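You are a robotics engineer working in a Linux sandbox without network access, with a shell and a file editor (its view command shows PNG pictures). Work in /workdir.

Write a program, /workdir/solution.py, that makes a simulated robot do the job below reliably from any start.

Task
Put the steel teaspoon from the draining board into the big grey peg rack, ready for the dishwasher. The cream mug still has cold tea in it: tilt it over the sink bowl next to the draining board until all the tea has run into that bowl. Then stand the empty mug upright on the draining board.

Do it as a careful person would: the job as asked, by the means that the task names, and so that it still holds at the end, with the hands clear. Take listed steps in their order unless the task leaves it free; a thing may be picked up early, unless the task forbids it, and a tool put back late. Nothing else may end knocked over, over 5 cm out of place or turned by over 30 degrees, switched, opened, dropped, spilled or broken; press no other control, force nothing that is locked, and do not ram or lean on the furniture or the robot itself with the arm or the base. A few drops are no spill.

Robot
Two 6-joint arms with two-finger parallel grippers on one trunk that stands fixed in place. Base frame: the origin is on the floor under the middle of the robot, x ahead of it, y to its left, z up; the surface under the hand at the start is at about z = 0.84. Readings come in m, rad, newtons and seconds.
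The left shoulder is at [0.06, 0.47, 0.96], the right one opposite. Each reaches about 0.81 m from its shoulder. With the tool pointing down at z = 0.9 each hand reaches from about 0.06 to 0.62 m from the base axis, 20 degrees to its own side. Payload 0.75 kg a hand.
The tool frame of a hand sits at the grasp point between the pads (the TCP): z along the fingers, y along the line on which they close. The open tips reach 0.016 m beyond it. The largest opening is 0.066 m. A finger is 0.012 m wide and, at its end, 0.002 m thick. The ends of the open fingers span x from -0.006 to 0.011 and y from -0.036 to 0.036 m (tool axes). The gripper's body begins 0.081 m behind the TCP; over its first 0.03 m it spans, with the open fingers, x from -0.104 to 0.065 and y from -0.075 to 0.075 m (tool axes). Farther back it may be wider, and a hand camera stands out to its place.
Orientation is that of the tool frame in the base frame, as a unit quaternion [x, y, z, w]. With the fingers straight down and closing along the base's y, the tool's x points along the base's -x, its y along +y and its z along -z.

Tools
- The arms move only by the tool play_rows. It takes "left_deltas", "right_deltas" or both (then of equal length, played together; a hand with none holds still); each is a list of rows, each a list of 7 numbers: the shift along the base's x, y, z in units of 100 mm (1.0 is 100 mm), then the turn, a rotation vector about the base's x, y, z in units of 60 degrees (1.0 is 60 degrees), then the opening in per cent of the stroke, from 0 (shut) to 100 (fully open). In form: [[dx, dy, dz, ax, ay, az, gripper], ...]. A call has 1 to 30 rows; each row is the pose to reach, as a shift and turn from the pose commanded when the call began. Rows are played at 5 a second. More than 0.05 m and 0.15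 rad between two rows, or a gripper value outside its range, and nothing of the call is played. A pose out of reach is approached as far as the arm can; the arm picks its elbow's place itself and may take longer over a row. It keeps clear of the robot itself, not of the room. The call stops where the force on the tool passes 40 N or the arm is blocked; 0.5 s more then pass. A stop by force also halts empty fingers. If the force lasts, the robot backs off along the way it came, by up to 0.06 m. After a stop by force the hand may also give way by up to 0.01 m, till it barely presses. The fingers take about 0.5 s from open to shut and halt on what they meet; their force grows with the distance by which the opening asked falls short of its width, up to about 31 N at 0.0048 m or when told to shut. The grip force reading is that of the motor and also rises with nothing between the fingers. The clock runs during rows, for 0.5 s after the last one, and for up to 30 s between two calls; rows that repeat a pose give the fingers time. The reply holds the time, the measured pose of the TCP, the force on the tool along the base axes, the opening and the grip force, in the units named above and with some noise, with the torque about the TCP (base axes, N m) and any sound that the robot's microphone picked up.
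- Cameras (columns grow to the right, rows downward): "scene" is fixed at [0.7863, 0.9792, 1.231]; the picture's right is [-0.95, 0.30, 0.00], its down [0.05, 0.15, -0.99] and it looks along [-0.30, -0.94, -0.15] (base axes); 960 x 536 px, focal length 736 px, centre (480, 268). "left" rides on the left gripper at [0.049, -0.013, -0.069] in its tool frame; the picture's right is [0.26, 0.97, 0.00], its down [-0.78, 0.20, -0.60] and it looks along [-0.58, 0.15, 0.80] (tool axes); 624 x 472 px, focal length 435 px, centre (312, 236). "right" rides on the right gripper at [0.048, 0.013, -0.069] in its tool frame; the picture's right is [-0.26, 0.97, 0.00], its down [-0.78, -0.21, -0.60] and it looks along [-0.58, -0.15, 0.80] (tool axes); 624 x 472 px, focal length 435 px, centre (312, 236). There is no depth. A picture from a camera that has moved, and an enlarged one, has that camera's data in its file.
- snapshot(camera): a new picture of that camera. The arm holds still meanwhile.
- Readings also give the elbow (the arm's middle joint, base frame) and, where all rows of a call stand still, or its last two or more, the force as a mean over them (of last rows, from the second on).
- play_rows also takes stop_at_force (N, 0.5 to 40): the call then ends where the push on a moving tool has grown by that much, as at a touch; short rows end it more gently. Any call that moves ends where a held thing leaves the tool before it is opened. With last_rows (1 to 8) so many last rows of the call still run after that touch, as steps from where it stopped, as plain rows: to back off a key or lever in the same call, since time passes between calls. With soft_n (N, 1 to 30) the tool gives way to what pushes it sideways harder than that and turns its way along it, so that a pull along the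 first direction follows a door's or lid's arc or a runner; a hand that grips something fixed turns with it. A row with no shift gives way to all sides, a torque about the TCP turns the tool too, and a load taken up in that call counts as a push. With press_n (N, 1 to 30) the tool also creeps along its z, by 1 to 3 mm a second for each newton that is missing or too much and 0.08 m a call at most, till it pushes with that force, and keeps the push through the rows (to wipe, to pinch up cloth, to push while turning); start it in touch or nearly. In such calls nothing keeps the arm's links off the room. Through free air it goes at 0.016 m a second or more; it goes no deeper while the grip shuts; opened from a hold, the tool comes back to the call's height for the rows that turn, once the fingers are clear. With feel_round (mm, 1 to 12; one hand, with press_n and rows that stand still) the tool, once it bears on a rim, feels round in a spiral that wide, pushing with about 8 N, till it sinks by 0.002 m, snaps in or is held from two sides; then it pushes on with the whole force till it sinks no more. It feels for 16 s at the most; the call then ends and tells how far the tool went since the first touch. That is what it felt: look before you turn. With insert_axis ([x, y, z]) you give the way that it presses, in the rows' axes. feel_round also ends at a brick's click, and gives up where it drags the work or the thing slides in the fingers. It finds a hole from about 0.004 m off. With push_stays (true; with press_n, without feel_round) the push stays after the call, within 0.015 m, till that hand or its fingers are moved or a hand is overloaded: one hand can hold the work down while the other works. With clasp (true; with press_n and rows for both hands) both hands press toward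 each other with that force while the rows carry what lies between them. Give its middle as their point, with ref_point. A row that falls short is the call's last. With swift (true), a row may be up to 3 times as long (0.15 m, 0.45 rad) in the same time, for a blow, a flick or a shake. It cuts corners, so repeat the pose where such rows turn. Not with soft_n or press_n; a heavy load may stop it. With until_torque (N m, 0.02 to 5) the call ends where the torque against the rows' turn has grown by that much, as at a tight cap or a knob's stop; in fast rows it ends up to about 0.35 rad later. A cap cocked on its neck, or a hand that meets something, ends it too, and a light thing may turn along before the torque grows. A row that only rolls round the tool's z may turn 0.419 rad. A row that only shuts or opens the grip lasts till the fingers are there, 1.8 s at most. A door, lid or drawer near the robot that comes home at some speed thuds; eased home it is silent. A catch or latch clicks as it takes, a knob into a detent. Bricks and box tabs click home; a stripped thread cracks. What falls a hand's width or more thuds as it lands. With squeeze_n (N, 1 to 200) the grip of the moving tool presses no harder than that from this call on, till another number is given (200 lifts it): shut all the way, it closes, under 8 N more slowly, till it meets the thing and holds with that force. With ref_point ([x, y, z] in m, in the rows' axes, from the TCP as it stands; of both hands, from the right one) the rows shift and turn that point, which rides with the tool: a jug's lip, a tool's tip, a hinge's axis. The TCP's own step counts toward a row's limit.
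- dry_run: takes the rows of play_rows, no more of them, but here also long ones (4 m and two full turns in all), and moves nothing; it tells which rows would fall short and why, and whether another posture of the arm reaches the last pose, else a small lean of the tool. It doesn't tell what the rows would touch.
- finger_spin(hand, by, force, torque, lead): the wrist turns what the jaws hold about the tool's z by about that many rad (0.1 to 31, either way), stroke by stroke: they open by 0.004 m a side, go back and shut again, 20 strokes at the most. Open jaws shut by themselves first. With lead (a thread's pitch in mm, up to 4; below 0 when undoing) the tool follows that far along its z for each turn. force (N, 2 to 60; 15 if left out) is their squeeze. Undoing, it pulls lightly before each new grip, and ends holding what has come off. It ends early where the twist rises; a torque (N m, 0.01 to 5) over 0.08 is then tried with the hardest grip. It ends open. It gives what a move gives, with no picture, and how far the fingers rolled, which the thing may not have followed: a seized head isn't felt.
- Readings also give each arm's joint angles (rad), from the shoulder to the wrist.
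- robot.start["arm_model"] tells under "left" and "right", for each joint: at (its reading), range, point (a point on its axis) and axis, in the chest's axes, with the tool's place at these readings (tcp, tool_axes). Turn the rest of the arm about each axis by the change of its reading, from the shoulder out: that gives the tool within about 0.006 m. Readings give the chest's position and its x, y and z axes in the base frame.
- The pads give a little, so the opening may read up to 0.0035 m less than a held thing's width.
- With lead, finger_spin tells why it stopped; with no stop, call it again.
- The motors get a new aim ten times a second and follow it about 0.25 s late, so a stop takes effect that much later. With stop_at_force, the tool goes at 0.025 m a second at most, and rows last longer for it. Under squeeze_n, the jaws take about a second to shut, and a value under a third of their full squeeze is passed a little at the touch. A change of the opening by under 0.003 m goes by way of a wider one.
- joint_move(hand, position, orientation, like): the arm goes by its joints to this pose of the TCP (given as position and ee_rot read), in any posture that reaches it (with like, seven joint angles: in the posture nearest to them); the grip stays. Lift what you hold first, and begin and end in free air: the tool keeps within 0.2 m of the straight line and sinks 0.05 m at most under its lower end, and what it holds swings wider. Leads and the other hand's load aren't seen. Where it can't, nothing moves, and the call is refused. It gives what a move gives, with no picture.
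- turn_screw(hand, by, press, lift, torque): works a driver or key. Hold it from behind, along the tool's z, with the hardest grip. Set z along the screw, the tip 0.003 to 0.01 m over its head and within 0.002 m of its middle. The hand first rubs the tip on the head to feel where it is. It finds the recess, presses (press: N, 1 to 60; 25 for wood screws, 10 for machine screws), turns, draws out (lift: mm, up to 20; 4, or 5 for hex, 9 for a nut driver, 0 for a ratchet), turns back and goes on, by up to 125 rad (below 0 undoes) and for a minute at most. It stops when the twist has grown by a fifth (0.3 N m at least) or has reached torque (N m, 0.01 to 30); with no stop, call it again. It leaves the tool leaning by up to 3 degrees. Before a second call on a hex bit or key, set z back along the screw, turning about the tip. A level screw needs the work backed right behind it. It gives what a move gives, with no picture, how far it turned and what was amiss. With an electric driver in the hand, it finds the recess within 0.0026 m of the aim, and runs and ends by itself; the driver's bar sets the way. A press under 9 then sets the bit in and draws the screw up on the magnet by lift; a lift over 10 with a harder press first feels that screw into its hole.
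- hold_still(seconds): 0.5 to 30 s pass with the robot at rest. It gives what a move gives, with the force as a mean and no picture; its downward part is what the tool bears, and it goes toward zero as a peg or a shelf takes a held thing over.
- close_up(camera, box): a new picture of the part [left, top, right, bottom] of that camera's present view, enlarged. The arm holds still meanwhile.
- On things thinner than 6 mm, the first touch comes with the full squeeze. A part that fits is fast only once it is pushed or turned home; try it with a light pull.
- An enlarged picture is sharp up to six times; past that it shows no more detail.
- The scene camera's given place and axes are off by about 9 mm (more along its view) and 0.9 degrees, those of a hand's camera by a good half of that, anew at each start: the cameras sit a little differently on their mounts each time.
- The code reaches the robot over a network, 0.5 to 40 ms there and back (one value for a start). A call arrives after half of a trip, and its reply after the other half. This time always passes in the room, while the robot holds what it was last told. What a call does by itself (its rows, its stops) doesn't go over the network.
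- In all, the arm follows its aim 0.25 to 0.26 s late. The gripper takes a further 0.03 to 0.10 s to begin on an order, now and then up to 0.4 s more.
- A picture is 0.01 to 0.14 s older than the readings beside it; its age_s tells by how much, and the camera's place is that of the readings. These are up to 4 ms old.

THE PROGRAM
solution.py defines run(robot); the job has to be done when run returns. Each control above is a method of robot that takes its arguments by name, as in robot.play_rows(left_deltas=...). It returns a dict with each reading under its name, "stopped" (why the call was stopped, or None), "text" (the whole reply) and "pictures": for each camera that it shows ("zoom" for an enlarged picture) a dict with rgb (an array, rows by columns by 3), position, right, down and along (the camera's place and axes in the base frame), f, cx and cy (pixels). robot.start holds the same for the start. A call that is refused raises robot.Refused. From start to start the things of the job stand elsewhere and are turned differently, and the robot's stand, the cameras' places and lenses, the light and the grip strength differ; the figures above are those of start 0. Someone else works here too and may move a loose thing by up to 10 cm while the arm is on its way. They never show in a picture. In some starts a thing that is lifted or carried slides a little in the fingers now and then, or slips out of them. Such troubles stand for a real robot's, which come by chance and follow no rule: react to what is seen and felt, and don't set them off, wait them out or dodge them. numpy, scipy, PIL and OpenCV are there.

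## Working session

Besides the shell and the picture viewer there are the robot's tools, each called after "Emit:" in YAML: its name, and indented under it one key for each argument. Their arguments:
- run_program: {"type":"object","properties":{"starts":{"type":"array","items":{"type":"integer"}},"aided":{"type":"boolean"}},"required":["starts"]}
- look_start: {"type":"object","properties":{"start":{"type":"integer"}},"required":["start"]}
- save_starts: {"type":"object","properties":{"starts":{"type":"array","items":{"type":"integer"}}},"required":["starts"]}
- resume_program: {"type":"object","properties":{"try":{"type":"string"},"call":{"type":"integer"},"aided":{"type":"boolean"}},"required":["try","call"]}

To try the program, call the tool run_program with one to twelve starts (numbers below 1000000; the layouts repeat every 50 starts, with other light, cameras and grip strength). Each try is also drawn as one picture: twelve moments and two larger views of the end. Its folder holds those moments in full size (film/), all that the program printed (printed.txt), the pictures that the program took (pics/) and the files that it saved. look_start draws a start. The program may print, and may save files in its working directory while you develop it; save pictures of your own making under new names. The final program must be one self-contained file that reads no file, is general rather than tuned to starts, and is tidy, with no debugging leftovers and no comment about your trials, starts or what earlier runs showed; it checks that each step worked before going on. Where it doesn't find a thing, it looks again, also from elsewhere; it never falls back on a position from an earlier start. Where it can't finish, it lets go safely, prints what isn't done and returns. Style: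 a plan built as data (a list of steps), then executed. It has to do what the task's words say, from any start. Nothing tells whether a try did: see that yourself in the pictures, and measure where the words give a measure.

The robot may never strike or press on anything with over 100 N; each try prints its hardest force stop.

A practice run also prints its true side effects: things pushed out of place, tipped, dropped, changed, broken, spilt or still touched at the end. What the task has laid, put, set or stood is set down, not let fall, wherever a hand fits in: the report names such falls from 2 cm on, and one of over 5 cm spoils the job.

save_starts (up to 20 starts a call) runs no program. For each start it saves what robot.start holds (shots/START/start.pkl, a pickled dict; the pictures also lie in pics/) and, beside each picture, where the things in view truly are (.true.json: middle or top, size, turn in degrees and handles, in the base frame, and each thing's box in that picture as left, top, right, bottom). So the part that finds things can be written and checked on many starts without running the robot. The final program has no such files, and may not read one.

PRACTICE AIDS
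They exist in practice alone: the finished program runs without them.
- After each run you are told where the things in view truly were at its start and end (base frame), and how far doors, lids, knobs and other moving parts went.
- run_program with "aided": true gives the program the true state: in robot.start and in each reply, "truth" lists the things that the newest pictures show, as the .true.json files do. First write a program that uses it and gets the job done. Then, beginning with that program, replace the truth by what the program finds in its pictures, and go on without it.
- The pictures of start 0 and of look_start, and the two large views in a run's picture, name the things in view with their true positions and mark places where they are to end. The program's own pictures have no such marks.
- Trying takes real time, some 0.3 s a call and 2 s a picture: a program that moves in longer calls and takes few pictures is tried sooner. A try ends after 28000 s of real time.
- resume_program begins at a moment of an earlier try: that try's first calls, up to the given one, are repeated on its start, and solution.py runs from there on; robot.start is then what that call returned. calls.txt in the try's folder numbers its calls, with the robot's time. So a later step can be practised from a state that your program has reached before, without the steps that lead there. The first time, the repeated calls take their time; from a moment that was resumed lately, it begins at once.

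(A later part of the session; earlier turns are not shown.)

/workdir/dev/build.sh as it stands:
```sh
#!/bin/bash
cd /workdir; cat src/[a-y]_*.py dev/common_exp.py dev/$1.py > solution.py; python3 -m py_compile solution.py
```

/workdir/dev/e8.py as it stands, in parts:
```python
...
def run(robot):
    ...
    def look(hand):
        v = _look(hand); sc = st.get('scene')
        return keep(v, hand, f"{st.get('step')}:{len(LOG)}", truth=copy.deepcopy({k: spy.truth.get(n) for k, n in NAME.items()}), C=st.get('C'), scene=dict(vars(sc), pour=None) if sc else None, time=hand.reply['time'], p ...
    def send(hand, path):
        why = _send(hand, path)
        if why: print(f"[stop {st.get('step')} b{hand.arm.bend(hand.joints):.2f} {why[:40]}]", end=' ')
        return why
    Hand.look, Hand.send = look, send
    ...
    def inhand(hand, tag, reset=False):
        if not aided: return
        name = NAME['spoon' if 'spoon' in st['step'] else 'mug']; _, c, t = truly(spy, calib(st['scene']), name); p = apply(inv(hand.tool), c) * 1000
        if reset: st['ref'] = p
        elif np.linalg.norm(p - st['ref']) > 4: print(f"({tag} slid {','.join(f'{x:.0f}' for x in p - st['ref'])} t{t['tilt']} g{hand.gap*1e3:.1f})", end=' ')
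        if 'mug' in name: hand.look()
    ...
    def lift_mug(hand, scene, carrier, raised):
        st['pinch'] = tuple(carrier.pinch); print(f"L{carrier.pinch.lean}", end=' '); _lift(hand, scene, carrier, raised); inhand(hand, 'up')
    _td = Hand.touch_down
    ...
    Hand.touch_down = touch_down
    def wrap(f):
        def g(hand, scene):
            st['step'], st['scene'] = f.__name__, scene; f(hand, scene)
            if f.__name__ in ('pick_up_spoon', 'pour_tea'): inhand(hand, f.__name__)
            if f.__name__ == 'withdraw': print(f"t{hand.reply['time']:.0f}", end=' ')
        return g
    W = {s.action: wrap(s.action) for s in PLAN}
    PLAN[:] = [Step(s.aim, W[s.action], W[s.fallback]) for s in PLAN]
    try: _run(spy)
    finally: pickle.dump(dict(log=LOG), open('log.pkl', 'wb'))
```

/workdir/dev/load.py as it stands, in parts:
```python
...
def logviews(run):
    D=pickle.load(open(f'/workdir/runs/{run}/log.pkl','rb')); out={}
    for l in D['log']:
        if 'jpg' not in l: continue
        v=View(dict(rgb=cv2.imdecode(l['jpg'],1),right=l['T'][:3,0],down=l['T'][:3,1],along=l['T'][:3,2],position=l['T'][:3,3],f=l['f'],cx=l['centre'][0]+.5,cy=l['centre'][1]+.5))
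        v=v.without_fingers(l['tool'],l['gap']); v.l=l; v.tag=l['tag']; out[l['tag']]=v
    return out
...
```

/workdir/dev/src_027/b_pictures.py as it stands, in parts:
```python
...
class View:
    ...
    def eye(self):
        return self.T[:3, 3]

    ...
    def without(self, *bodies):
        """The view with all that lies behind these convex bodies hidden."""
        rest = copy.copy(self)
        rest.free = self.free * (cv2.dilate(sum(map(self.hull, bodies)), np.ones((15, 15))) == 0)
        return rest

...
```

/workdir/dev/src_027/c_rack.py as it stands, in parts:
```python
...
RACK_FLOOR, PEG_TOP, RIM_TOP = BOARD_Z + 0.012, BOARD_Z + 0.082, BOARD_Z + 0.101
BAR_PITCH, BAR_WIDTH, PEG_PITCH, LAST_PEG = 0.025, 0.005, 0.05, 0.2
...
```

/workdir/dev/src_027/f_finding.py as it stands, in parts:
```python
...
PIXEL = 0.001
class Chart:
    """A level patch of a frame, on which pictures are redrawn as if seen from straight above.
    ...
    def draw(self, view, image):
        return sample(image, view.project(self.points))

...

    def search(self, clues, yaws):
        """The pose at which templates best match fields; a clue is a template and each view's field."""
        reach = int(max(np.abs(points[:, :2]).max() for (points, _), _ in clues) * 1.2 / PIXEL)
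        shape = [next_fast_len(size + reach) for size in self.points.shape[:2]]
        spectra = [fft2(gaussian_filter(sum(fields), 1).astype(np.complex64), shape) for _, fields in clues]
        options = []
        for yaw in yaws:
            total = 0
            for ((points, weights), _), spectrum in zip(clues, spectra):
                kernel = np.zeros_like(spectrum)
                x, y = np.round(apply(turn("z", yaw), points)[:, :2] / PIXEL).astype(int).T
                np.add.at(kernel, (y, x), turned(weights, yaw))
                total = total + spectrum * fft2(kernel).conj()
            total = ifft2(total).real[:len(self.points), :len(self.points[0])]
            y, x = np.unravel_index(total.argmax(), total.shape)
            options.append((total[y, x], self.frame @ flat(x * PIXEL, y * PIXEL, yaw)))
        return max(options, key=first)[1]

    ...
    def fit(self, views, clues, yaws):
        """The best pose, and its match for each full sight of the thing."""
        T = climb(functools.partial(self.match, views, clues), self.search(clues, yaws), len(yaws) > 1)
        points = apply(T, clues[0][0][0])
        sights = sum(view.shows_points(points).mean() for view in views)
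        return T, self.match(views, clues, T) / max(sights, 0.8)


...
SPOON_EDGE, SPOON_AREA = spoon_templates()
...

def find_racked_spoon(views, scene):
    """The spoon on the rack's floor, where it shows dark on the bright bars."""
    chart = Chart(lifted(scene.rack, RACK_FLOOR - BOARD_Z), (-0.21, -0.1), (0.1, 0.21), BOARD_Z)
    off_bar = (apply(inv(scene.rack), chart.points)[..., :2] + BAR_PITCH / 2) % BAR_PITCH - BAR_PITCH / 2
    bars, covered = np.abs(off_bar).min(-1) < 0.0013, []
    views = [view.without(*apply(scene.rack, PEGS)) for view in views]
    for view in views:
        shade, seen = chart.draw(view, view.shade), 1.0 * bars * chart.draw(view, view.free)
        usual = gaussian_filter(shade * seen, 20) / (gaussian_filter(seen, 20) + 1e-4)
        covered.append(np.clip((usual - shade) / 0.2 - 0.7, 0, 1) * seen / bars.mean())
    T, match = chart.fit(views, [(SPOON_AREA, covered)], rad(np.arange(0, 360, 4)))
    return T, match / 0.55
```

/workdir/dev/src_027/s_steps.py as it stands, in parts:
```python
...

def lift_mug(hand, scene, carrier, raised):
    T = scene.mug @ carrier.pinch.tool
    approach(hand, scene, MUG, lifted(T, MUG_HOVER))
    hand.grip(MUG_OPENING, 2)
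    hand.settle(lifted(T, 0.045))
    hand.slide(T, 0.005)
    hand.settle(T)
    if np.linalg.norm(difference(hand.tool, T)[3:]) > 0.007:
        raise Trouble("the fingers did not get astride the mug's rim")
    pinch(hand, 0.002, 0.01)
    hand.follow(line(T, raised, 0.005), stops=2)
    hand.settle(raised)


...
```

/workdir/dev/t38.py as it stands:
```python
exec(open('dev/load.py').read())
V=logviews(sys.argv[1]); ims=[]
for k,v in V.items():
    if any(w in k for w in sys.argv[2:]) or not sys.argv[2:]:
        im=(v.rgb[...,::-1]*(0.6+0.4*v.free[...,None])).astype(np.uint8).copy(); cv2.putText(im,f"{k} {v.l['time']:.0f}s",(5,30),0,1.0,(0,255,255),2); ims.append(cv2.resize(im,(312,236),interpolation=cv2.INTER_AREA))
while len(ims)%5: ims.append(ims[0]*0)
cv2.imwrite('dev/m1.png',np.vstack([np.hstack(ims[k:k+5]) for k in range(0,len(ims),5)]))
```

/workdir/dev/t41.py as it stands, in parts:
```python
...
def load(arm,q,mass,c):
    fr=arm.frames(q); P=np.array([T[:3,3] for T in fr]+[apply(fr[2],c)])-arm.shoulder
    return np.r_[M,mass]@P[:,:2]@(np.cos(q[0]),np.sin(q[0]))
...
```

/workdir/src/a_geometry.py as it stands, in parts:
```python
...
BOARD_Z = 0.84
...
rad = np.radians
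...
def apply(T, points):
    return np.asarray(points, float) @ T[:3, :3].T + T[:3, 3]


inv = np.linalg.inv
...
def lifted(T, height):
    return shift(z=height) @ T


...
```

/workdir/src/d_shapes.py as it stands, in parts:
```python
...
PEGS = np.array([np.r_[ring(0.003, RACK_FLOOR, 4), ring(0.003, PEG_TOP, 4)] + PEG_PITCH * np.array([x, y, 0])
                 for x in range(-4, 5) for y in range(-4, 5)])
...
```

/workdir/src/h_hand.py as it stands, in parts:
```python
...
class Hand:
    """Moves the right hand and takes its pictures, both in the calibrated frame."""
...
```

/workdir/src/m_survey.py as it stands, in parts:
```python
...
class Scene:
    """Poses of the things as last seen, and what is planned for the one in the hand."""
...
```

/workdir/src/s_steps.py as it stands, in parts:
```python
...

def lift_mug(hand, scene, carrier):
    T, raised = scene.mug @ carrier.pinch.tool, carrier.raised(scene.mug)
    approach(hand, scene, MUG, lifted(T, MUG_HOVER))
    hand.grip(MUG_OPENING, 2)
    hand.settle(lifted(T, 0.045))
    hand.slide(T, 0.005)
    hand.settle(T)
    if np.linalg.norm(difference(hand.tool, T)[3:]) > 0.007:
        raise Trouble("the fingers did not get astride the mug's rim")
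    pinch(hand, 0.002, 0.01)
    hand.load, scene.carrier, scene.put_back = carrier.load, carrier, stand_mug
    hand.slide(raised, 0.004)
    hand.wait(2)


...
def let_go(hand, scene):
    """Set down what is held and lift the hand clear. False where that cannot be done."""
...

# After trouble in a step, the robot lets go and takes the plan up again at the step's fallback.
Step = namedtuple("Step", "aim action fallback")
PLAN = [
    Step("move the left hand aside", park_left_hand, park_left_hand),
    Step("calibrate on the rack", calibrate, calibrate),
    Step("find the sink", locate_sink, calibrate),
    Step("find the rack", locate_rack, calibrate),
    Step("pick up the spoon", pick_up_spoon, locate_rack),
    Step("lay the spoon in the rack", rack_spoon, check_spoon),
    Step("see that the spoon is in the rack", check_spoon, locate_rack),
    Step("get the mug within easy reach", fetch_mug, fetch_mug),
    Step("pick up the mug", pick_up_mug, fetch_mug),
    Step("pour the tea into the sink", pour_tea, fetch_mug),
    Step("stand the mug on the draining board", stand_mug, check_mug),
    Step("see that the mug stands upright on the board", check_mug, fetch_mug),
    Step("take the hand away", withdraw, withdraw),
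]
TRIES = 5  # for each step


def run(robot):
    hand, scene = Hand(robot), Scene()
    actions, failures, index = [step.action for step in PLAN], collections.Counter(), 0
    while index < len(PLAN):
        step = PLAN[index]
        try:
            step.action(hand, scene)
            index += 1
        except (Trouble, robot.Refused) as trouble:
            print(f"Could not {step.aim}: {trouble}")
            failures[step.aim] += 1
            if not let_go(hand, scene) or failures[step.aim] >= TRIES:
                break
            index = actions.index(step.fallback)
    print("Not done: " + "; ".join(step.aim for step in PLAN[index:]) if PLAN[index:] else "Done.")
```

```bash
cd /workdir; cat dev/e10_.py | cut -c1-250; ls dev/*.py | tr '\n' ' '; cat dev/load.py; cat dev/e10.py | cut -c1-220 | tail -20
```

```text
def bare_hand(robot):
    h = Hand.__new__(Hand); h.robot, h.arm = robot, Kinematics(MODEL, 'right')
    h.offsets, h.stand, h.mount, h.trim = np.zeros(6), np.eye(4), np.eye(4), np.zeros(6)
    h.opening, h.trail = 0, []
    h.note(robot.hold_still(seconds=0.5)); h.restart(); return h
def tau(h):
    T = h.arm.forward(h.joints); J = np.array([difference(h.arm.forward(h.joints + 1e-5 * e), T) / 1e-5 for e in np.eye(6)])
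    return J @ np.r_[h.reply['right_wrist_torque'], h.reply['right_contact_force']]
REC=[]
def say(h, tag, why=None):
    F = np.array(h.reply['right_contact_force']); REC.append(dict(tag=tag,q=h.joints,goal=h.goal,F=F,M=np.array(h.reply['right_wrist_torque']),why=why,rising=h.rising))
    T=h.arm.forward(h.joints); w=h.arm.frames(h.joints)[1][:3,3]; e=h.arm.frames(h.joints)[0][:3,3]; ax=turn('z',h.joints[0])[:3,1]
    print(f"{tag} q{h.joints[1]:.2f},{h.arm.bend(h.joints):.2f} F{np.linalg.norm(F):.0f} t1 {np.cross(w-h.arm.shoulder,F)@ax:.1f} t2 {np.cross(w-e,F)@ax:.1f} M{np.linalg.norm(REC[-1]['M']):.1f}", (why or '')[8:17])
def raw(h, qs, **kw):
    aims = [h.arm.forward(q) for q in qs]
    h.note(h.robot.play_rows(right_deltas=[row(difference(a, h.aim), 0) for a in aims], **kw)); h.aim = aims[-1]; h.cmd = qs[-1]
    if h.reply['stopped']: h.restart(); h.cmd = h.goal; return True
def t12(h):
    F = np.array(h.reply['right_contact_force']); e, w, _ = h.arm.frames(h.joints); ax = turn('z', h.joints[0])[:3, 1]
    return np.cross(w[:3, 3] - h.arm.shoulder, F) @ ax, np.cross(w[:3, 3] - e[:3, 3], F) @ ax, np.linalg.norm(F)
def run(robot):
    h = bare_hand(robot); h.cmd = h.goal
    def go(q, step=0.04):
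        n = int(np.abs((q - h.cmd) / (1, 1, 1.5, 2, 2, 2)).max() / step) + 1; qs = list(np.linspace(h.cmd, q, n + 1)[1:])
        for k in range(0, n, 30):
            if raw(h, qs[k:k + 30]): return True
    base = PATH[0] + np.array([0.22, 0, 0, 0, 0, 0])
    def at(q1, bend): return np.r_[base[0], q1, bend - h.arm.zero[2], base[3:]]
    go(at(0.98, 0.8)); go(at(0.9, 1.3))
    def recover():
        for _ in range(3):
            if not go(at(h.joints[1] - 0.03, 1.1)): break
        go(at(0.6, 1.2))
    recover()
    def load(q, m=0.3):
        e, w, t = (f[:3, 3] - h.arm.shoulder for f in h.arm.frames(q)); u = np.array([np.cos(q[0]), np.sin(q[0]), 0])
        return 0.793 * (0.0207 * np.cos(q[1]) + 0.2265 * np.sin(q[1])) + (0.322 * (e + 0.352 * (w - e)) + 0.415 * (e + 0.838 * (w - e)) + 0.71 * (w + 0.525 * (t - w)) + m * (w + 1.1 * (t - w))) @ u
    pour = base[3:].copy()
    for name, wrist, q1, b in (('up', (2.9, 1.7, -0.75), 1.0, 0.8), ('side', (1.9, 1.4, -0.75), 1.0, 0.8), ('pour', pour, 1.0, 0.8), ('pour', pour, 0.95, 0.8),
                               ('flat', (3.0, 0.25, -0.75), 0.85, 0.8), ('flat', (3.0, 0.25, -0.75), 0.8, 0.8)):
        base[3:] = wrist; recover(); go(at(q1 - 0.1, b + 0.1)); go(at(q1, b)); q0 = h.joints[1]; out = ['L%.3f' % load(h.joints)]
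        for k in range(12):
            last = h.joints[1]
            if raw(h, [at(q1 - 0.03 - 0.012 * k, b - 0.015 - 0.003 * k)]): out.append('STOP'); break
            out.append('%.0f/%.0f' % (t12(h)[0], 1000 * (last - h.joints[1])))
            if q0 - h.joints[1] > 0.04: break
        print(name, q1, b, ' '.join(out), 't2 %.1f' % t12(h)[1])
dev/base.py dev/cam.py dev/common.py dev/common_exp.py dev/d10.py dev/e1.py dev/e10.py dev/e10_.py dev/e2.py dev/e3.py dev/e4.py dev/e5.py dev/e6.py dev/e6b.py dev/e7.py dev/e8.py dev/e9.py dev/kin.py dev/lay.py dev/load.py dev/mk10.py dev/mont.py dev/rackfit.py dev/t1.py dev/t10.py dev/t11.py dev/t12.py dev/t13.py dev/t14.py dev/t15.py dev/t16.py dev/t17.py dev/t18.py dev/t19.py dev/t2.py dev/t20.py dev/t21.py dev/t22.py dev/t23.py dev/t24.py dev/t25.py dev/t26.py dev/t27.py dev/t28.py dev/t29.py dev/t3.py dev/t30.py dev/t31.py dev/t32.py dev/t33.py dev/t34.py dev/t35.py dev/t36.py dev/t37.py dev/t38.py dev/t39.py dev/t4.py dev/t40.py dev/t41.py dev/t42.py dev/t43.py dev/t44.py dev/t5.py dev/t6.py dev/t7.py dev/t8.py dev/t9.py dev/x1.py dev/x2.py dev/x3.py import glob, pickle, sys, json, time
exec(''.join(open(f).read() for f in sorted(glob.glob('/workdir/src/[a-y]_*.py'))))
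sys.path.insert(0,'/workdir/dev'); from mont import mont; from lay import things
np.set_printoptions(suppress=True, linewidth=200)
def views(run, cam='right'):
    D=pickle.load(open(f'/workdir/runs/{run}/log.pkl','rb')); last=D['start']; out=[]
    for l in [D['start']]+D['log']:
        if 'right_position' in l: last=l
        if cam in l.get('pictures',{}):
            out.append(mkview(l,last,cam))
    return D['start'],out
def mkview(l,last,cam='right'):
    c=View(l['pictures'][cam]); c.q=np.array(last['right_joint angles'])[[0,1,3,4,5,6]]
    c.tool=pose(last['right_position'],Rotation.from_quat(last['right_ee_rot']).as_matrix()); c.tag=l.get('tag','start'); c.truth=l.get('truth'); c.gap=last['right_finger_gap']; c.reading=last
    return c
def picviews(run):
    s=int(run.split('start')[1]); R=type('R',(),dict(start=pickle.load(open(f'/workdir/shots/{s}/start.pkl','rb')))); h=offline_hand(s); out=[]
    for f in sorted(glob.glob(f'/workdir/runs/{run}/pics/*right.png'))[1:]:
        j=json.load(open(f[:-3]+'json')); j=j.get('camera',j) if isinstance(j.get('camera'),dict) else j
        j['rgb']=cv2.imread(f)[...,::-1]; v=View(j); v.tool=v.given@inv(h.lens); v=v.without_fingers(v.tool,0.066); v.tag=f[-13:-10]; v.q=h.arm.inverse(v.tool); out.append(v)
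    return h,out
def logviews(run):
    D=pickle.load(open(f'/workdir/runs/{run}/log.pkl','rb')); out={}
    for l in D['log']:
        if 'jpg' not in l: continue
        v=View(dict(rgb=cv2.imdecode(l['jpg'],1),right=l['T'][:3,0],down=l['T'][:3,1],along=l['T'][:3,2],position=l['T'][:3,3],f=l['f'],cx=l['centre'][0]+.5,cy=l['centre'][1]+.5))
        v=v.without_fingers(l['tool'],l['gap']); v.l=l; v.tag=l['tag']; out[l['tag']]=v
    return out
def truth_for(s,rack):
    t=things(s); r=t['grey peg rack']; y=(r['yaw']+45)%90-45; C=rack@inv(flat(*r['top'][:2],rad(y)))
    return dict(spoon=C@flat(*t['teaspoon']['centre'][:2],rad(t['teaspoon']['yaw'])),mug=C@flat(*t['tea-stained mug']['centre'][:2],rad(t['tea-stained mug']['yaw']))@shift(x=-0.019),sink=C@flat(*t['right sink bowl']['centre'][:2]))
def dataset(runs):
    out={}
    for run in runs:
        s=int(run.split('start')[1]); V=logviews(run); rack=next(iter(V.values())).l['rack']; out[s]=(V,rack,truth_for(s,rack))
    return out
R9=[f'009_start{s}' for s in (0,1,2,3,4,5,6,7,9,13,16,34)]
def plan_(v,F,z,x0,x1,y0,y1,res):
    Y,X=np.meshgrid(np.arange(y1,y0,-res),np.arange(x0,x1,res),indexing='ij')
    uv=v.project(apply(F,np.stack([X,Y,np.full_like(X,z)],-1))).astype(np.float32)
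    return cv2.remap(v.rgb[...,::-1].copy(),uv,None,cv2.INTER_CUBIC)

def offline_hand(s):
    def refuse(**k): raise KeyError
    from types import SimpleNamespace as NS
    return Hand(NS(start=pickle.load(open(f'/workdir/shots/{s}/start.pkl','rb')),Refused=KeyError,joint_move=refuse))

from types import SimpleNamespace as NS
def err(T,R):
    d=inv(R)@T; return f"{d[0,3]*1e3:5.1f},{d[1,3]*1e3:5.1f},{np.degrees(yaw_of(d)):5.1f}"
    def at(q1, bend): return np.r_[base[0], q1, bend - h.arm.zero[2], base[3:]]
    go(at(0.98, 0.8)); go(at(0.9, 1.3))
    def recover():
        for _ in range(3):
            if not go(at(h.joints[1] - 0.03, 1.1)): break
        go(at(0.6, 1.2))
    recover()
    def load(q, m=0.3):
        e, w, t = (f[:3, 3] - h.arm.shoulder for f in h.arm.frames(q)); u = np.array([np.cos(q[0]), np.sin(q[0]), 0])
        return 0.793 * (0.0207 * np.cos(q[1]) + 0.2265 * np.sin(q[1])) + (0.322 * (e + 0.352 * (w - e)) + 0.415 * (e + 0.838 * (w - e)) + 0.71 * (w + 0.525 * (t - w)) + m * (w + 1.1 * (t - w))) @ u
    pour = base[3:].copy()
    for name, wrist, q1, b in (('up', (2.9, 1.7, -0.75), 1.0, 0.8), ('side', (1.9, 1.4, -0.75), 1.0, 0.8), ('pour', pour, 1.0, 0.8), ('pour', pour, 0.95, 0.8),
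                               ('flat', (3.0, 0.25, -0.75), 0.85, 0.8), ('flat', (3.0, 0.25, -0.75), 0.8, 0.8)):
        base[3:] = wrist; recover(); go(at(q1 - 0.1, b + 0.1)); go(at(q1, b)); q0 = h.joints[1]; out = ['L%.3f' % load(h.joints)]
        for k in range(12):
            last = h.joints[1]
            if raw(h, [at(q1 - 0.03 - 0.012 * k, b - 0.015 - 0.003 * k)]): out.append('STOP'); break
            out.append('%.0f/%.0f' % (t12(h)[0], 1000 * (last - h.joints[1])))
            if q0 - h.joints[1] > 0.04: break
        print(name, q1, b, ' '.join(out), 't2 %.1f' % t12(h)[1])
```

```bash
cd /workdir; cat runs/027_start35/printed.txt | cut -c1-400; cat dev/t44.py; python3 dev/t44.py 027_start35 2>&1 | tail -30 | cut -c1-160; python3 dev/t38.py 027_start35 check_spoon rack_spoon
```

```text
g5.4 [stop pick_up_spoon b0.35 stopped in row 7 (right hand): the held ] Could not pick up the spoon: stopped in row 7 (right hand): the held thing left the tool; the commanded pose is now the measured one
g5.7 Could not see that the spoon is in the rack: the spoon is not to be seen in the rack
Could not pick up the spoon: the spoon is not to be seen
Could not pick up the spoon: the spoon is not to be seen
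Could not pick up the spoon: the spoon is not to be seen
Could not pick up the spoon: the spoon is not to be seen
Not done: pick up the spoon; lay the spoon in the rack; see that the spoon is in the rack; get the mug within easy reach; pick up the mug; pour the tea into the sink; stand the mug on the draining board; see that the mug stands upright on the board; take the hand away
exec(open('/workdir/dev/load.py').read())
for run in sys.argv[1:]:
    D=pickle.load(open(f'/workdir/runs/{run}/log.pkl','rb'))['log']; last=None
    for l in D:
        t=l['truth']['spoon']; k=t and (tuple(t['centre']),t['yaw'],t.get('tilt'),t.get('foot_top_z'))
        if k!=last: print(run,l['tag'],l['time'],k); last=k
    l=D[-1]; sc=l['scene']; print('sink',sc['sink'][:2,3].round(3),'rackcorner',apply(sc['rack'],(-.25,.25,0))[:2].round(3))
027_start35 calibrate:0 5.4 ((0.433, -0.031, 0.846), -121.0, 5, [0.837, 0.855])
027_start35 locate_rack:15 94.7 ((0.445, -0.017, 0.846), -136.0, 18, [0.834, 0.858])
027_start35 rack_spoon:21 138.3 ((0.652, -0.341, 0.991), -177.0, 22, [0.969, 1.014])
027_start35 check_spoon:22 164.5 ((0.66, -0.341, 0.86), -179.0, 0, [0.853, 0.867])
sink [0.411 0.023] rackcorner [ 0.433 -0.121]
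```

View /workdir/dev/m1.png

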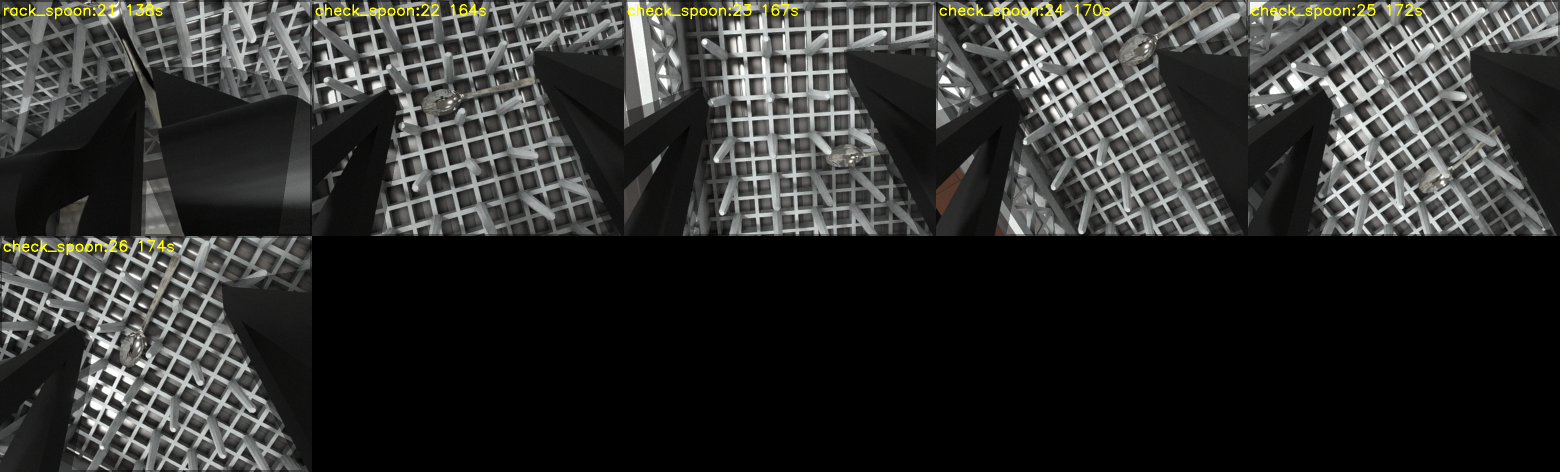

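```bash
cd /workdir; cat > dev/t45.py <<'E'
exec(open('/workdir/dev/load.py').read())
def cases():
    for d in sorted(glob.glob('/workdir/runs/0[2-9]*/log.pkl')):
        run=d.split('/')[-2]
        try: V=logviews(run)
        except Exception: continue
        for k,v in V.items():
            sc=v.l.get('scene'); t=(v.l.get('truth') or {}).get('spoon')
            if sc and sc.get('rack') is not None and ('check_spoon' in k or 'locate_rack' in k): yield run,k,v,NS(**sc),t
if __name__=='__main__':
  for run,k,v,sc,t in cases():
    T,tr=find_racked_spoon([v],sc); C=v.l['C'] if v.l.get('C') is not None else np.eye(4)
    c=apply(inv(sc.rack)@C,t['centre']) if t else np.zeros(3)
    print(run,k,'%.2f'%tr,(inv(sc.rack)@T)[:2,3].round(3),c.round(3))
E
python3 dev/t45.py
```

```text
025_start0 locate_rack:9 0.31 [-0.209  0.138] [-0.237  0.339  0.846]
025_start0 check_spoon:16 1.27 [-0.097  0.176] [-0.1    0.177  0.86 ]
025_start5 locate_rack:9 0.14 [-0.21   0.084] [-0.214  0.324  0.847]
025_start5 locate_rack:15 0.20 [-0.21   0.089] [-0.199  0.323  0.847]
025_start5 check_spoon:22 1.22 [-0.027  0.072] [-0.031  0.082  0.86 ]
027_start16 locate_rack:10 0.12 [-0.209  0.032] [-0.238  0.362  0.846]
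027_start16 check_spoon:17 1.59 [-0.146  0.123] [-0.053  0.181  0.86 ]
027_start24 locate_rack:9 0.21 [-0.208  0.085] [-0.214  0.326  0.846]
027_start3 locate_rack:9 0.24 [-0.169 -0.02 ] [-0.243  0.284  0.846]
027_start3 check_spoon:16 0.61 [-0.175  0.088] [-0.173  0.052  0.86 ]
027_start3 check_spoon:17 0.96 [-0.172  0.055] [-0.173  0.052  0.86 ]
027_start3 check_spoon:18 0.91 [-0.175  0.086] [-0.173  0.052  0.86 ]
027_start3 check_spoon:19 0.60 [0.009 0.196] [-0.173  0.052  0.86 ]
027_start3 check_spoon:20 1.03 [-0.168  0.104] [-0.173  0.052  0.86 ]
027_start30 locate_rack:9 0.12 [-0.209  0.188] [-0.229  0.347  0.845]
027_start30 check_spoon:16 1.39 [-0.074 -0.004] [-0.073  0.069  0.86 ]
027_start35 locate_rack:9 0.29 [-0.16  0.19] [-0.245  0.335  0.846]
027_start35 locate_rack:15 0.30 [-0.171  0.196] [-0.233  0.349  0.846]
027_start35 check_spoon:22 0.83 [-0.019  0.021] [-0.018  0.025  0.86 ]
027_start35 check_spoon:23 0.54 [-0.144  0.197] [-0.018  0.025  0.86 ]
027_start35 check_spoon:24 0.70 [-0.099  0.057] [-0.018  0.025  0.86 ]
027_start35 check_spoon:25 0.68 [-0.088  0.089] [-0.018  0.025  0.86 ]
027_start35 check_spoon:26 0.94 [-0.012  0.022] [-0.018  0.025  0.86 ]
027_start35 locate_rack:27 0.32 [-0.21   0.109] [-0.018  0.025  0.86 ]
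027_start35 locate_rack:42 0.34 [-0.209  0.113] [-0.018  0.025  0.86 ]
027_start35 locate_rack:57 0.30 [-0.208  0.113] [-0.018  0.025  0.86 ]
027_start35 locate_rack:72 0.31 [-0.165  0.18 ] [-0.018  0.025  0.86 ]
027_start38 locate_rack:9 0.26 [-0.208  0.139] [-0.214  0.326  0.846]
027_start38 locate_rack:15 0.27 [-0.21   0.139] [-0.029  0.585  0.555]
027_start38 locate_rack:30 0.13 [-0.208  0.101] [-0.029  0.585  0.555]
027_start38 locate_rack:45 0.12 [-0.208  0.088] [-0.029  0.585  0.555]
027_start38 locate_rack:60 0.13 [-0.208  0.101] [-0.029  0.585  0.555]
027_start4 locate_rack:9 0.25 [-0.156  0.189] [-0.258  0.34   0.846]
027_start4 check_spoon:16 1.32 [-0.026 -0.02 ] [-0.08  -0.031  0.86 ]
027_start9 locate_rack:9 0.32 [-0.209  0.139] [-0.214  0.326  0.846]
027_start9 check_spoon:16 1.12 [-0.062  0.176] [-0.062  0.178  0.86 ]
```

```bash
cd /workdir; cat > dev/t46.py <<'E'
exec(open('/workdir/dev/t45.py').read().split("if __name__")[0])
import warnings; warnings.simplefilter('ignore')
ims=[]
for run,k,v,sc,t in cases():
    if 'check' not in k or k[-2:] in ('19','18','25','23'): continue
    c=apply(inv(sc.rack)@v.l['C'],t['centre'])
    chart=Chart(lifted(sc.rack,RACK_FLOOR-BOARD_Z),c[:2]-0.1,c[:2]+0.1-1e-5,BOARD_Z)
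    w=v.without(*apply(sc.rack,PEGS)); rgb=chart.draw(v,v.rgb)[...,::-1]; free=chart.draw(w,w.free)>0
    sh=np.where(free,gaussian_filter(chart.draw(v,v.shade),0.8),np.nan); P=np.pad(sh,50,constant_values=np.nan); n=len(sh)
    med=np.nanmedian([P[a:a+n,b:b+n] for a in range(0,101,25) for b in range(0,101,25)],0); r=np.nan_to_num(sh-med)
    R,G,B=cv2.GaussianBlur(v.rgb.astype(np.float32),(0,0),1.5).transpose(2,0,1); y=chart.draw(v,(R-B)/(G+30)); y=y-np.median(y[free])
    g=lambda a: np.repeat(np.clip(a,0,255).astype(np.uint8)[...,None],3,2)
    ims.append(np.vstack([rgb,g(128+r*250)*free[...,None],g(128+y*1200)]))
print(len(ims))
while len(ims)%7: ims.append(ims[0]*0)
cv2.imwrite('dev/m1.png',np.vstack([np.hstack(ims[k:k+7]) for k in range(0,len(ims),7)]))
E
python3 dev/t46.py
```

```text
12
```

View /workdir/dev/m1.png

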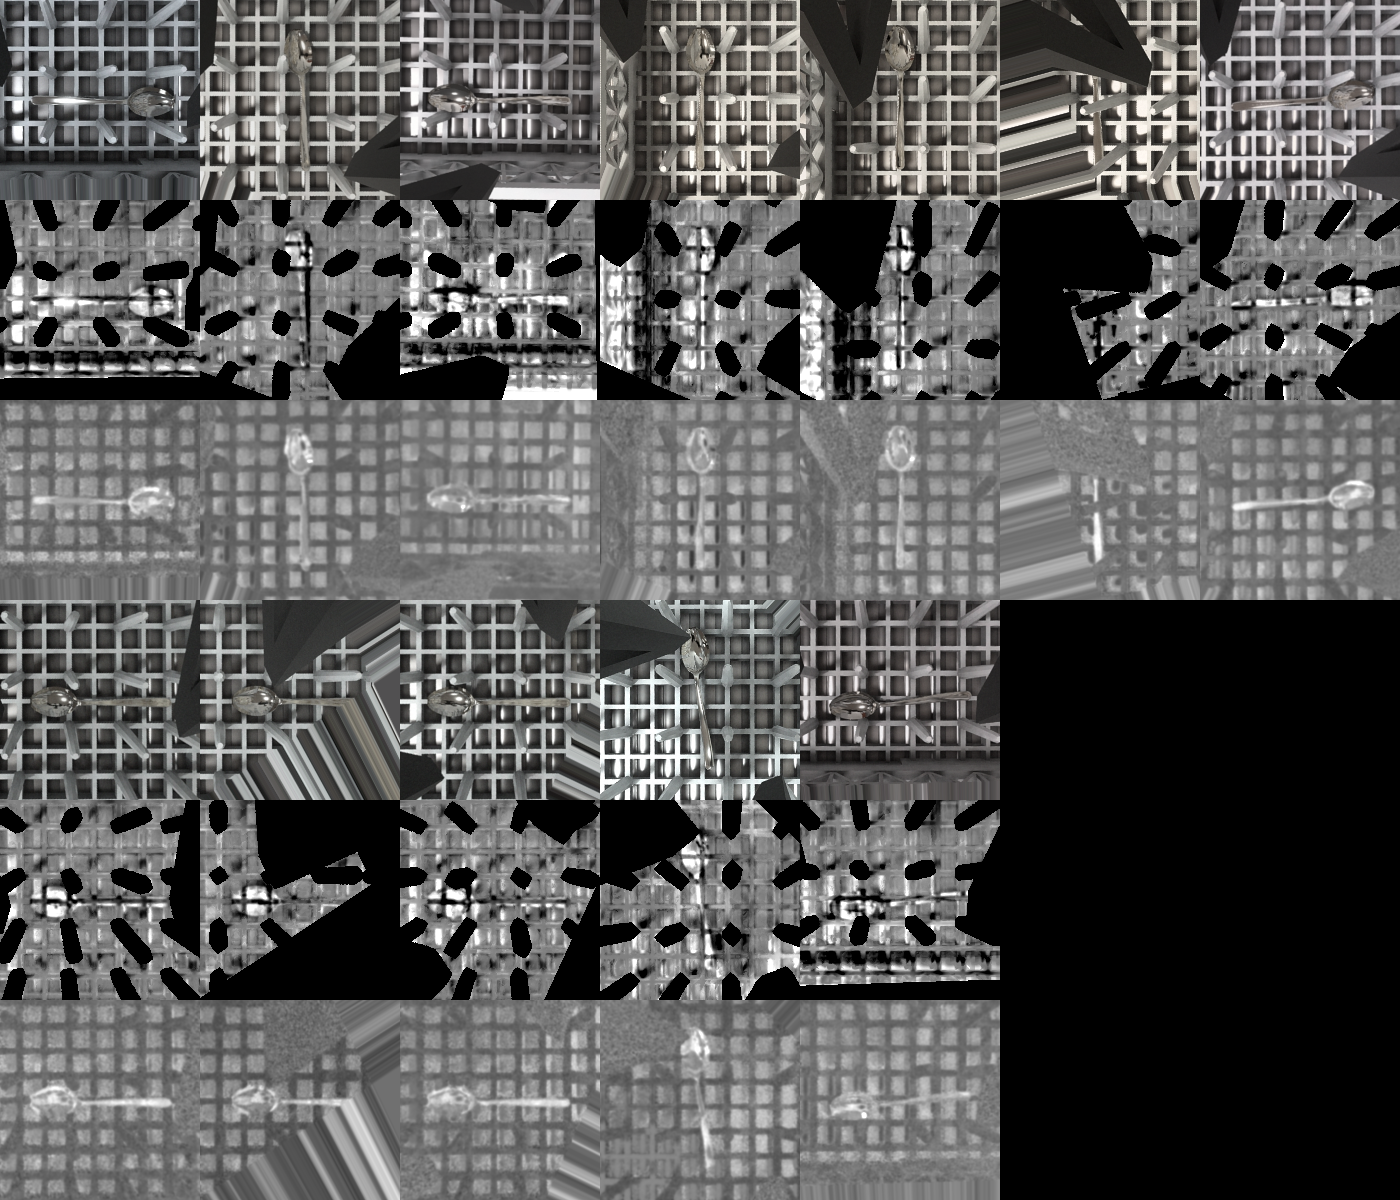

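```bash
cd /workdir; python3 - <<'E'
import re
p='src/f_finding.py'; s=open(p).read()
a=s.index('def find_racked_spoon')
s=s[:a]+'''def find_racked_spoon(views, scene):
    chart = Chart(lifted(scene.rack, RACK_FLOOR - BOARD_Z), (-0.23, -0.23), (0.23, 0.23), BOARD_Z + 0.002)
    clues = [(SPOON_AREA, [chart.warmth(view) for view in views])]
    T, match = chart.fit(views, clues, rad(np.arange(0, 360, 4)))
    return T, match / 0.3


'''
s=s.replace('''    def search(self, clues, yaws):''','''    def warmth(self, view):
        """Up to 1 where the view is warmer in tone than the neighbouring cells of the rack's floor."""
        r, g, b = cv2.GaussianBlur(view.rgb.astype(np.float32), (0, 0), 1.2).transpose(2, 0, 1)
        warm, cell = self.draw(view, (r - b) / (g + 30)), round(BAR_PITCH / PIXEL)
        usual = np.median([np.roll(warm, step, (0, 1)) for step in itertools.product((-cell, 0, cell), repeat=2)], 0)
        return np.clip((warm - usual) / 0.03, 0, 1) * self.draw(view, view.free)

    def search(self, clues, yaws):''')
open(p,'w').write(s)
E
time python3 dev/t45.py | cut -c4-
```

```text
_start0 locate_rack:9 1.30 [-0.224  0.103] [-0.237  0.339  0.846]
_start0 check_spoon:16 2.41 [-0.099  0.176] [-0.1    0.177  0.86 ]
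_start5 locate_rack:9 1.06 [-0.209  0.222] [-0.214  0.324  0.847]
_start5 locate_rack:15 1.03 [-0.21   0.204] [-0.199  0.323  0.847]
_start5 check_spoon:22 2.33 [-0.03   0.082] [-0.031  0.082  0.86 ]
_start16 locate_rack:10 1.07 [-0.079  0.221] [-0.238  0.362  0.846]
_start16 check_spoon:17 1.85 [-0.052  0.18 ] [-0.053  0.181  0.86 ]
_start24 locate_rack:9 1.05 [-0.229  0.154] [-0.214  0.326  0.846]
_start3 locate_rack:9 1.01 [-0.084  0.222] [-0.243  0.284  0.846]
_start3 check_spoon:16 1.85 [-0.174  0.05 ] [-0.173  0.052  0.86 ]
_start3 check_spoon:17 2.48 [-0.173  0.052] [-0.173  0.052  0.86 ]
_start3 check_spoon:18 1.93 [-0.173  0.051] [-0.173  0.052  0.86 ]
_start3 check_spoon:19 0.82 [-0.183  0.207] [-0.173  0.052  0.86 ]
_start3 check_spoon:20 1.19 [-0.172  0.043] [-0.173  0.052  0.86 ]
_start30 locate_rack:9 0.91 [-0.223  0.106] [-0.229  0.347  0.845]
_start30 check_spoon:16 2.11 [-0.072  0.069] [-0.073  0.069  0.86 ]
_start35 locate_rack:9 0.99 [-0.222  0.159] [-0.245  0.335  0.846]
_start35 locate_rack:15 1.08 [-0.211  0.138] [-0.233  0.349  0.846]
_start35 check_spoon:22 2.30 [-0.017  0.025] [-0.018  0.025  0.86 ]
_start35 check_spoon:23 2.03 [-0.017  0.024] [-0.018  0.025  0.86 ]
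_start35 check_spoon:24 2.26 [-0.019  0.025] [-0.018  0.025  0.86 ]
_start35 check_spoon:25 2.23 [-0.019  0.026] [-0.018  0.025  0.86 ]
_start35 check_spoon:26 2.36 [-0.019  0.025] [-0.018  0.025  0.86 ]
_start35 locate_rack:27 1.93 [-0.019  0.026] [-0.018  0.025  0.86 ]
_start35 locate_rack:42 1.52 [-0.019  0.022] [-0.018  0.025  0.86 ]
_start35 locate_rack:57 1.73 [-0.019  0.026] [-0.018  0.025  0.86 ]
_start35 locate_rack:72 1.04 [-0.22   0.081] [-0.018  0.025  0.86 ]
_start38 locate_rack:9 0.97 [-0.209  0.228] [-0.214  0.326  0.846]
_start38 locate_rack:15 0.93 [-0.209  0.222] [-0.029  0.585  0.555]
_start38 locate_rack:30 0.84 [-0.211  0.153] [-0.029  0.585  0.555]
_start38 locate_rack:45 0.92 [-0.21  0.13] [-0.029  0.585  0.555]
_start38 locate_rack:60 0.83 [-0.208  0.224] [-0.029  0.585  0.555]
_start4 locate_rack:9 0.95 [-0.21   0.223] [-0.258  0.34   0.846]
_start4 check_spoon:16 2.26 [-0.079 -0.033] [-0.08  -0.031  0.86 ]
_start9 locate_rack:9 0.99 [-0.208  0.222] [-0.214  0.326  0.846]
_start9 check_spoon:16 1.99 [-0.061  0.178] [-0.062  0.178  0.86 ]
real	0m15.716s
user	0m15.455s
sys	0m0.550s
```

```bash
cd /workdir; sed -i 's/(-0.23, -0.23), (0.23, 0.23), BOARD_Z + 0.002)/(-0.205, -0.205), (0.205, 0.205), BOARD_Z + 0.002)/; s/return T, match \/ 0.3$/return T, match \/ 0.42/' src/f_finding.py; python3 dev/t45.py | awk '{print $3, ($2 ~ /check/ ? "c" : "l")}' | sort -n | tr '\n' ';'
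```

```text
0.37 l;0.43 l;0.45 l;0.48 l;0.50 l;0.51 l;0.54 l;0.56 l;0.57 l;0.59 c;0.59 l;0.59 l;0.60 l;0.62 l;0.63 l;0.64 l;0.66 l;0.75 l;0.93 c;1.08 l;1.23 l;1.30 c;1.31 c;1.33 c;1.38 l;1.40 c;1.45 c;1.51 c;1.59 c;1.61 c;1.62 c;1.64 c;1.66 c;1.68 c;1.69 c;1.76 c;
```

```bash
cd /workdir; python3 - <<'E'
p='src/s_steps.py'; s=open(p).read()
a=s.index('# After trouble in a step')
s=s[:a]+'''# After trouble in a step, the robot lets go and takes the plan up again at the step's fallback.
# When a step has used up its tries, the robot gives up and goes on at the step named last.
Step = namedtuple("Step", "aim action fallback given_up")
PLAN = [
    Step("move the left hand aside", park_left_hand, park_left_hand, None),
    Step("calibrate on the rack", calibrate, calibrate, None),
    Step("find the sink", locate_sink, calibrate, withdraw),
    Step("find the rack", locate_rack, calibrate, withdraw),
    Step("pick up the spoon", pick_up_spoon, locate_rack, fetch_mug),
    Step("lay the spoon in the rack", rack_spoon, check_spoon, fetch_mug),
    Step("see that the spoon is in the rack", check_spoon, locate_rack, fetch_mug),
    Step("get the mug within easy reach", fetch_mug, fetch_mug, withdraw),
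    Step("pick up the mug", pick_up_mug, fetch_mug, withdraw),
    Step("pour the tea into the sink", pour_tea, fetch_mug, withdraw),
    Step("stand the mug on the draining board", stand_mug, check_mug, withdraw),
    Step("see that the mug stands upright on the board", check_mug, fetch_mug, withdraw),
    Step("take the hand away", withdraw, withdraw, None),
]
TRIES = 5


def run(robot):
    hand, scene = Hand(robot), Scene()
    actions, failures = [step.action for step in PLAN] + [None], collections.Counter()
    index, undone = 0, []
    while index < len(PLAN):
        step = PLAN[index]
        try:
            step.action(hand, scene)
            index += 1
        except (Trouble, robot.Refused) as trouble:
            print(f"Could not {step.aim}: {trouble}")
            failures[step] += 1
            clear = let_go(hand, scene)
            if clear and failures[step] < TRIES:
                index = actions.index(step.fallback)
            else:
                onward = actions.index(step.given_up if clear else None)
                undone, index = undone + PLAN[index:onward], onward
    print("Not done: " + "; ".join(step.aim for step in undone) if undone else "Done.")
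'''
open(p,'w').write(s)
p='dev/e8.py'; s=open(p).read()
s=s.replace("def lift_mug(hand, scene, carrier, raised):","def lift_mug(hand, scene, carrier):").replace("_lift(hand, scene, carrier, raised)","_lift(hand, scene, carrier)")
s=s.replace("Step(s.aim, W[s.action], W[s.fallback])","Step(s.aim, W[s.action], W[s.fallback], W.get(s.given_up))")
s=s.replace("elif np.linalg.norm(p - st['ref']) > 4","elif np.linalg.norm(p - st.get('ref', p)) > 4")
s=s.replace("dict(vars(sc), pour=None)","dict(vars(sc), pour=None, carrier=None, put_back=None)")
s=s.replace("""{why[:40]}]", end=' ')\n        return why""","""{why[why.find(':')+1:][:30]}]", end=' ')\n        return why and why.split('; the commanded')[0]""")
s=s.replace("""if f.__name__ == 'withdraw':""","""if f.__name__ == 'fetch_mug': print(f"c{scene.pour.cost:.1f}", end=' ')
            if f.__name__ == 'withdraw':""")
open(p,'w').write(s)
E
dev/build.sh e8; grep -n "why" dev/e8.py
```

```text
15:        why = _send(hand, path)
16:        if why: print(f"[stop {st.get('step')} b{hand.arm.bend(hand.joints):.2f} {why[why.find(':')+1:][:30]}]", end=' ')
17:        return why and why.split('; the commanded')[0]
```

Emit:
run_program:
  starts: [3,4,16,30,35,0]
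  aided: true

```text
start 3: the program ran to its end; ended at 300 s after 162 calls; force stops 0; side effects: teaspoon was let fall 2 cm into its place; picture: runs/035_start3/film.png
truly, at the start (base frame, m): teaspoon middle [0.436, -0.082, 0.846], turned 2.0 degrees; grey peg rack top [0.679, -0.366, 0.852], turned -90.0 degrees; tea-stained mug middle [0.592, -0.049, 0.887], turned 164.0 degrees; right sink bowl middle [0.654, 0.289, 0.69], turned -90.0 degrees; draining board top [0.64, -0.3, 0.84], turned -90.0 degrees
truly, at the end (base frame, m): teaspoon middle [0.592, -0.239, 0.86], turned 1.0 degrees; grey peg rack top [0.68, -0.365, 0.852], turned -90.0 degrees; tea-stained mug middle [0.466, -0.047, 0.887], turned -166.0 degrees; right sink bowl middle [0.654, 0.289, 0.69], turned -90.0 degrees; draining board top [0.64, -0.3, 0.84], turned -90.0 degrees
g6.3 L45 g6.6 c6.5 L25 g6.3 t300 Done.

start 4: the program ran to its end; ended at 363 s after 194 calls; force stops 0; side effects: none; picture: runs/035_start4/film.png
truly, at the start (base frame, m): teaspoon middle [0.412, -0.026, 0.846], turned -55.0 degrees; grey peg rack top [0.67, -0.366, 0.852], turned -90.0 degrees; tea-stained mug middle [0.639, -0.038, 0.887], turned 172.0 degrees; right sink bowl middle [0.654, 0.289, 0.69], turned -90.0 degrees; draining board top [0.64, -0.3, 0.84], turned -90.0 degrees
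truly, at the end (base frame, m): teaspoon middle [0.605, -0.236, 0.86], turned 176.0 degrees; grey peg rack top [0.67, -0.366, 0.852], turned -90.0 degrees; tea-stained mug middle [0.487, -0.038, 0.887], turned 91.0 degrees; right sink bowl middle [0.654, 0.289, 0.69], turned -90.0 degrees; draining board top [0.64, -0.3, 0.84], turned -90.0 degrees
g5.3 [stop pick_up_spoon b0.39  the held thing left the tool;] Could not pick up the spoon: stopped in row 7 (right hand): the held thing left the tool
g5.3 L55 g6.3 (over slid 5,1,10 t3 g3.6) <mug 4,3,10 n2> c7.8 L25 g5.7 t363 Done.

start 16: the program ran to its end; ended at 351 s after 203 calls; force stops 0; side effects: none; picture: runs/035_start16/film.png
truly, at the start (base frame, m): teaspoon middle [0.446, -0.004, 0.846], turned -176.0 degrees; grey peg rack top [0.684, -0.366, 0.852], turned -90.0 degrees; tea-stained mug middle [0.62, -0.053, 0.887], turned -13.0 degrees; right sink bowl middle [0.654, 0.289, 0.69], turned -90.0 degrees; draining board top [0.64, -0.3, 0.84], turned -90.0 degrees
truly, at the end (base frame, m): teaspoon middle [0.623, -0.191, 0.86], turned -180.0 degrees; grey peg rack top [0.678, -0.364, 0.852], turned -89.0 degrees; tea-stained mug middle [0.498, -0.018, 0.887], turned 50.0 degrees; right sink bowl middle [0.654, 0.289, 0.69], turned -90.0 degrees; draining board top [0.64, -0.3, 0.84], turned -90.0 degrees
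Could not pick up the spoon: the fingers are empty
g5.1 L45 g5.4 c5.5 L25 g5.1 (over slid -9,1,4 t14 g3.7) t351 Done.

start 30: the program ran to its end; ended at 553 s after 342 calls; force stops 0; side effects: stained mug tipped; stained mug was dropped, not set down; picture: runs/035_start30/film.png
truly, at the start (base frame, m): teaspoon middle [0.382, -0.006, 0.845], turned 25.0 degrees; grey peg rack top [0.605, -0.357, 0.852], turned 179.0 degrees; tea-stained mug middle [0.544, -0.027, 0.887], turned 17.0 degrees; right sink bowl middle [0.603, 0.289, 0.69], turned -90.0 degrees; draining board top [0.59, -0.3, 0.84], turned -90.0 degrees; grey peg rack middle [0.605, -0.357, 0.891], turned 179.0 degrees
truly, at the end (base frame, m): teaspoon middle [0.601, -0.232, 0.86], turned -180.0 degrees; grey peg rack top [0.605, -0.357, 0.852], turned 179.0 degrees; tea-stained mug middle [0.556, 0.272, 0.579], turned -49.0 degrees; right sink bowl middle [0.603, 0.289, 0.69], turned -90.0 degrees; draining board top [0.59, -0.3, 0.84], turned -90.0 degrees; grey peg rack middle [0.605, -0.357, 0.891], turned 179.0 degrees
g5.3 [stop pick_up_spoon b0.38  the held thing left the tool;] Could not pick up the spoon: stopped in row 7 (right hand): the held thing left the tool
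Could not pick up the spoon: the fingers are empty
<spoon -3,0,2 n2> g5.3 L35 g6.9 c3.8 L25 g5.3 [stop pour_tea b0.76  the held thing left the tool;] Could not pour the tea into the sink: stopped in row 22 (right hand): the held thing left the tool
Could not get the mug within easy reach: the mug is not to be seen
Could not get the mug within easy reach: the mug is not to be seen
Could not get the mug within easy reach: the mug is not to be seen
Could not get the mug within easy reach: the mug is not to be seen
Could not get the mug within easy reach: the mug is not to be seen
t553 Not done: get the mug within easy reach; pick up the mug; pour the tea into the sink; stand the mug on the draining board; see that the mug stands upright on the board

start 35: the program ran to its end; ended at 329 s after 203 calls; force stops 0; side effects: stained mug tipped; stained mug was dropped, not set down; teaspoon was let fall 2 cm into its place; picture: runs/035_start35/film.png
truly, at the start (base frame, m): teaspoon middle [0.433, -0.031, 0.846], turned -121.0 degrees; grey peg rack top [0.678, -0.366, 0.852], turned -90.0 degrees; tea-stained mug middle [0.619, -0.026, 0.887], turned -48.0 degrees; right sink bowl middle [0.654, 0.289, 0.69], turned -90.0 degrees; draining board top [0.64, -0.3, 0.84], turned -90.0 degrees
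truly, at the end (base frame, m): teaspoon middle [0.504, -0.25, 0.86], turned 89.0 degrees; grey peg rack top [0.678, -0.36, 0.852], turned -91.0 degrees; tea-stained mug middle [0.568, 0.113, 0.579], turned -14.0 degrees; right sink bowl middle [0.654, 0.289, 0.69], turned -90.0 degrees; draining board top [0.64, -0.3, 0.84], turned -90.0 degrees
truly, parts that move: dishwasher door turns from 0 (shut) to 90 (open) degrees: 0 at the start, 0 to 0 on the way, 0 at the end
g5.4 L50 g6.7 [stop fetch_mug b0.66  the held thing left the tool;] Could not get the mug within easy reach: stopped in row 18 (right hand): the held thing left the tool
Could not get the mug within easy reach: the mug is not to be seen
Could not get the mug within easy reach: the mug is not to be seen
Could not get the mug within easy reach: the mug is not to be seen
Could not get the mug within easy reach: the mug is not to be seen
t329 Not done: get the mug within easy reach; pick up the mug; pour the tea into the sink; stand the mug on the draining board; see that the mug stands upright on the board

start 0: the program ran to its end; ended at 191 s after 111 calls; force stops 0; side effects: none; picture: runs/035_start0/film.png
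truly, at the start (base frame, m): teaspoon middle [0.387, -0.077, 0.846], turned 5.0 degrees; grey peg rack top [0.624, -0.416, 0.852], turned -90.0 degrees; tea-stained mug middle [0.569, -0.076, 0.887], turned 75.0 degrees; right sink bowl middle [0.604, 0.239, 0.69], turned -90.0 degrees; draining board top [0.59, -0.35, 0.84], turned -90.0 degrees; grey peg rack middle [0.624, -0.416, 0.891], turned -90.0 degrees
truly, at the end (base frame, m): teaspoon middle [0.508, -0.24, 0.86], turned -3.0 degrees; grey peg rack top [0.626, -0.419, 0.852], turned -90.0 degrees; tea-stained mug middle [0.436, -0.074, 0.887], turned 92.0 degrees; right sink bowl middle [0.604, 0.239, 0.69], turned -90.0 degrees; draining board top [0.59, -0.35, 0.84], turned -90.0 degrees
g5.1 c4.3 L25 g5.8 (over slid -4,1,1 t7 g4.4) t191 Done.
```

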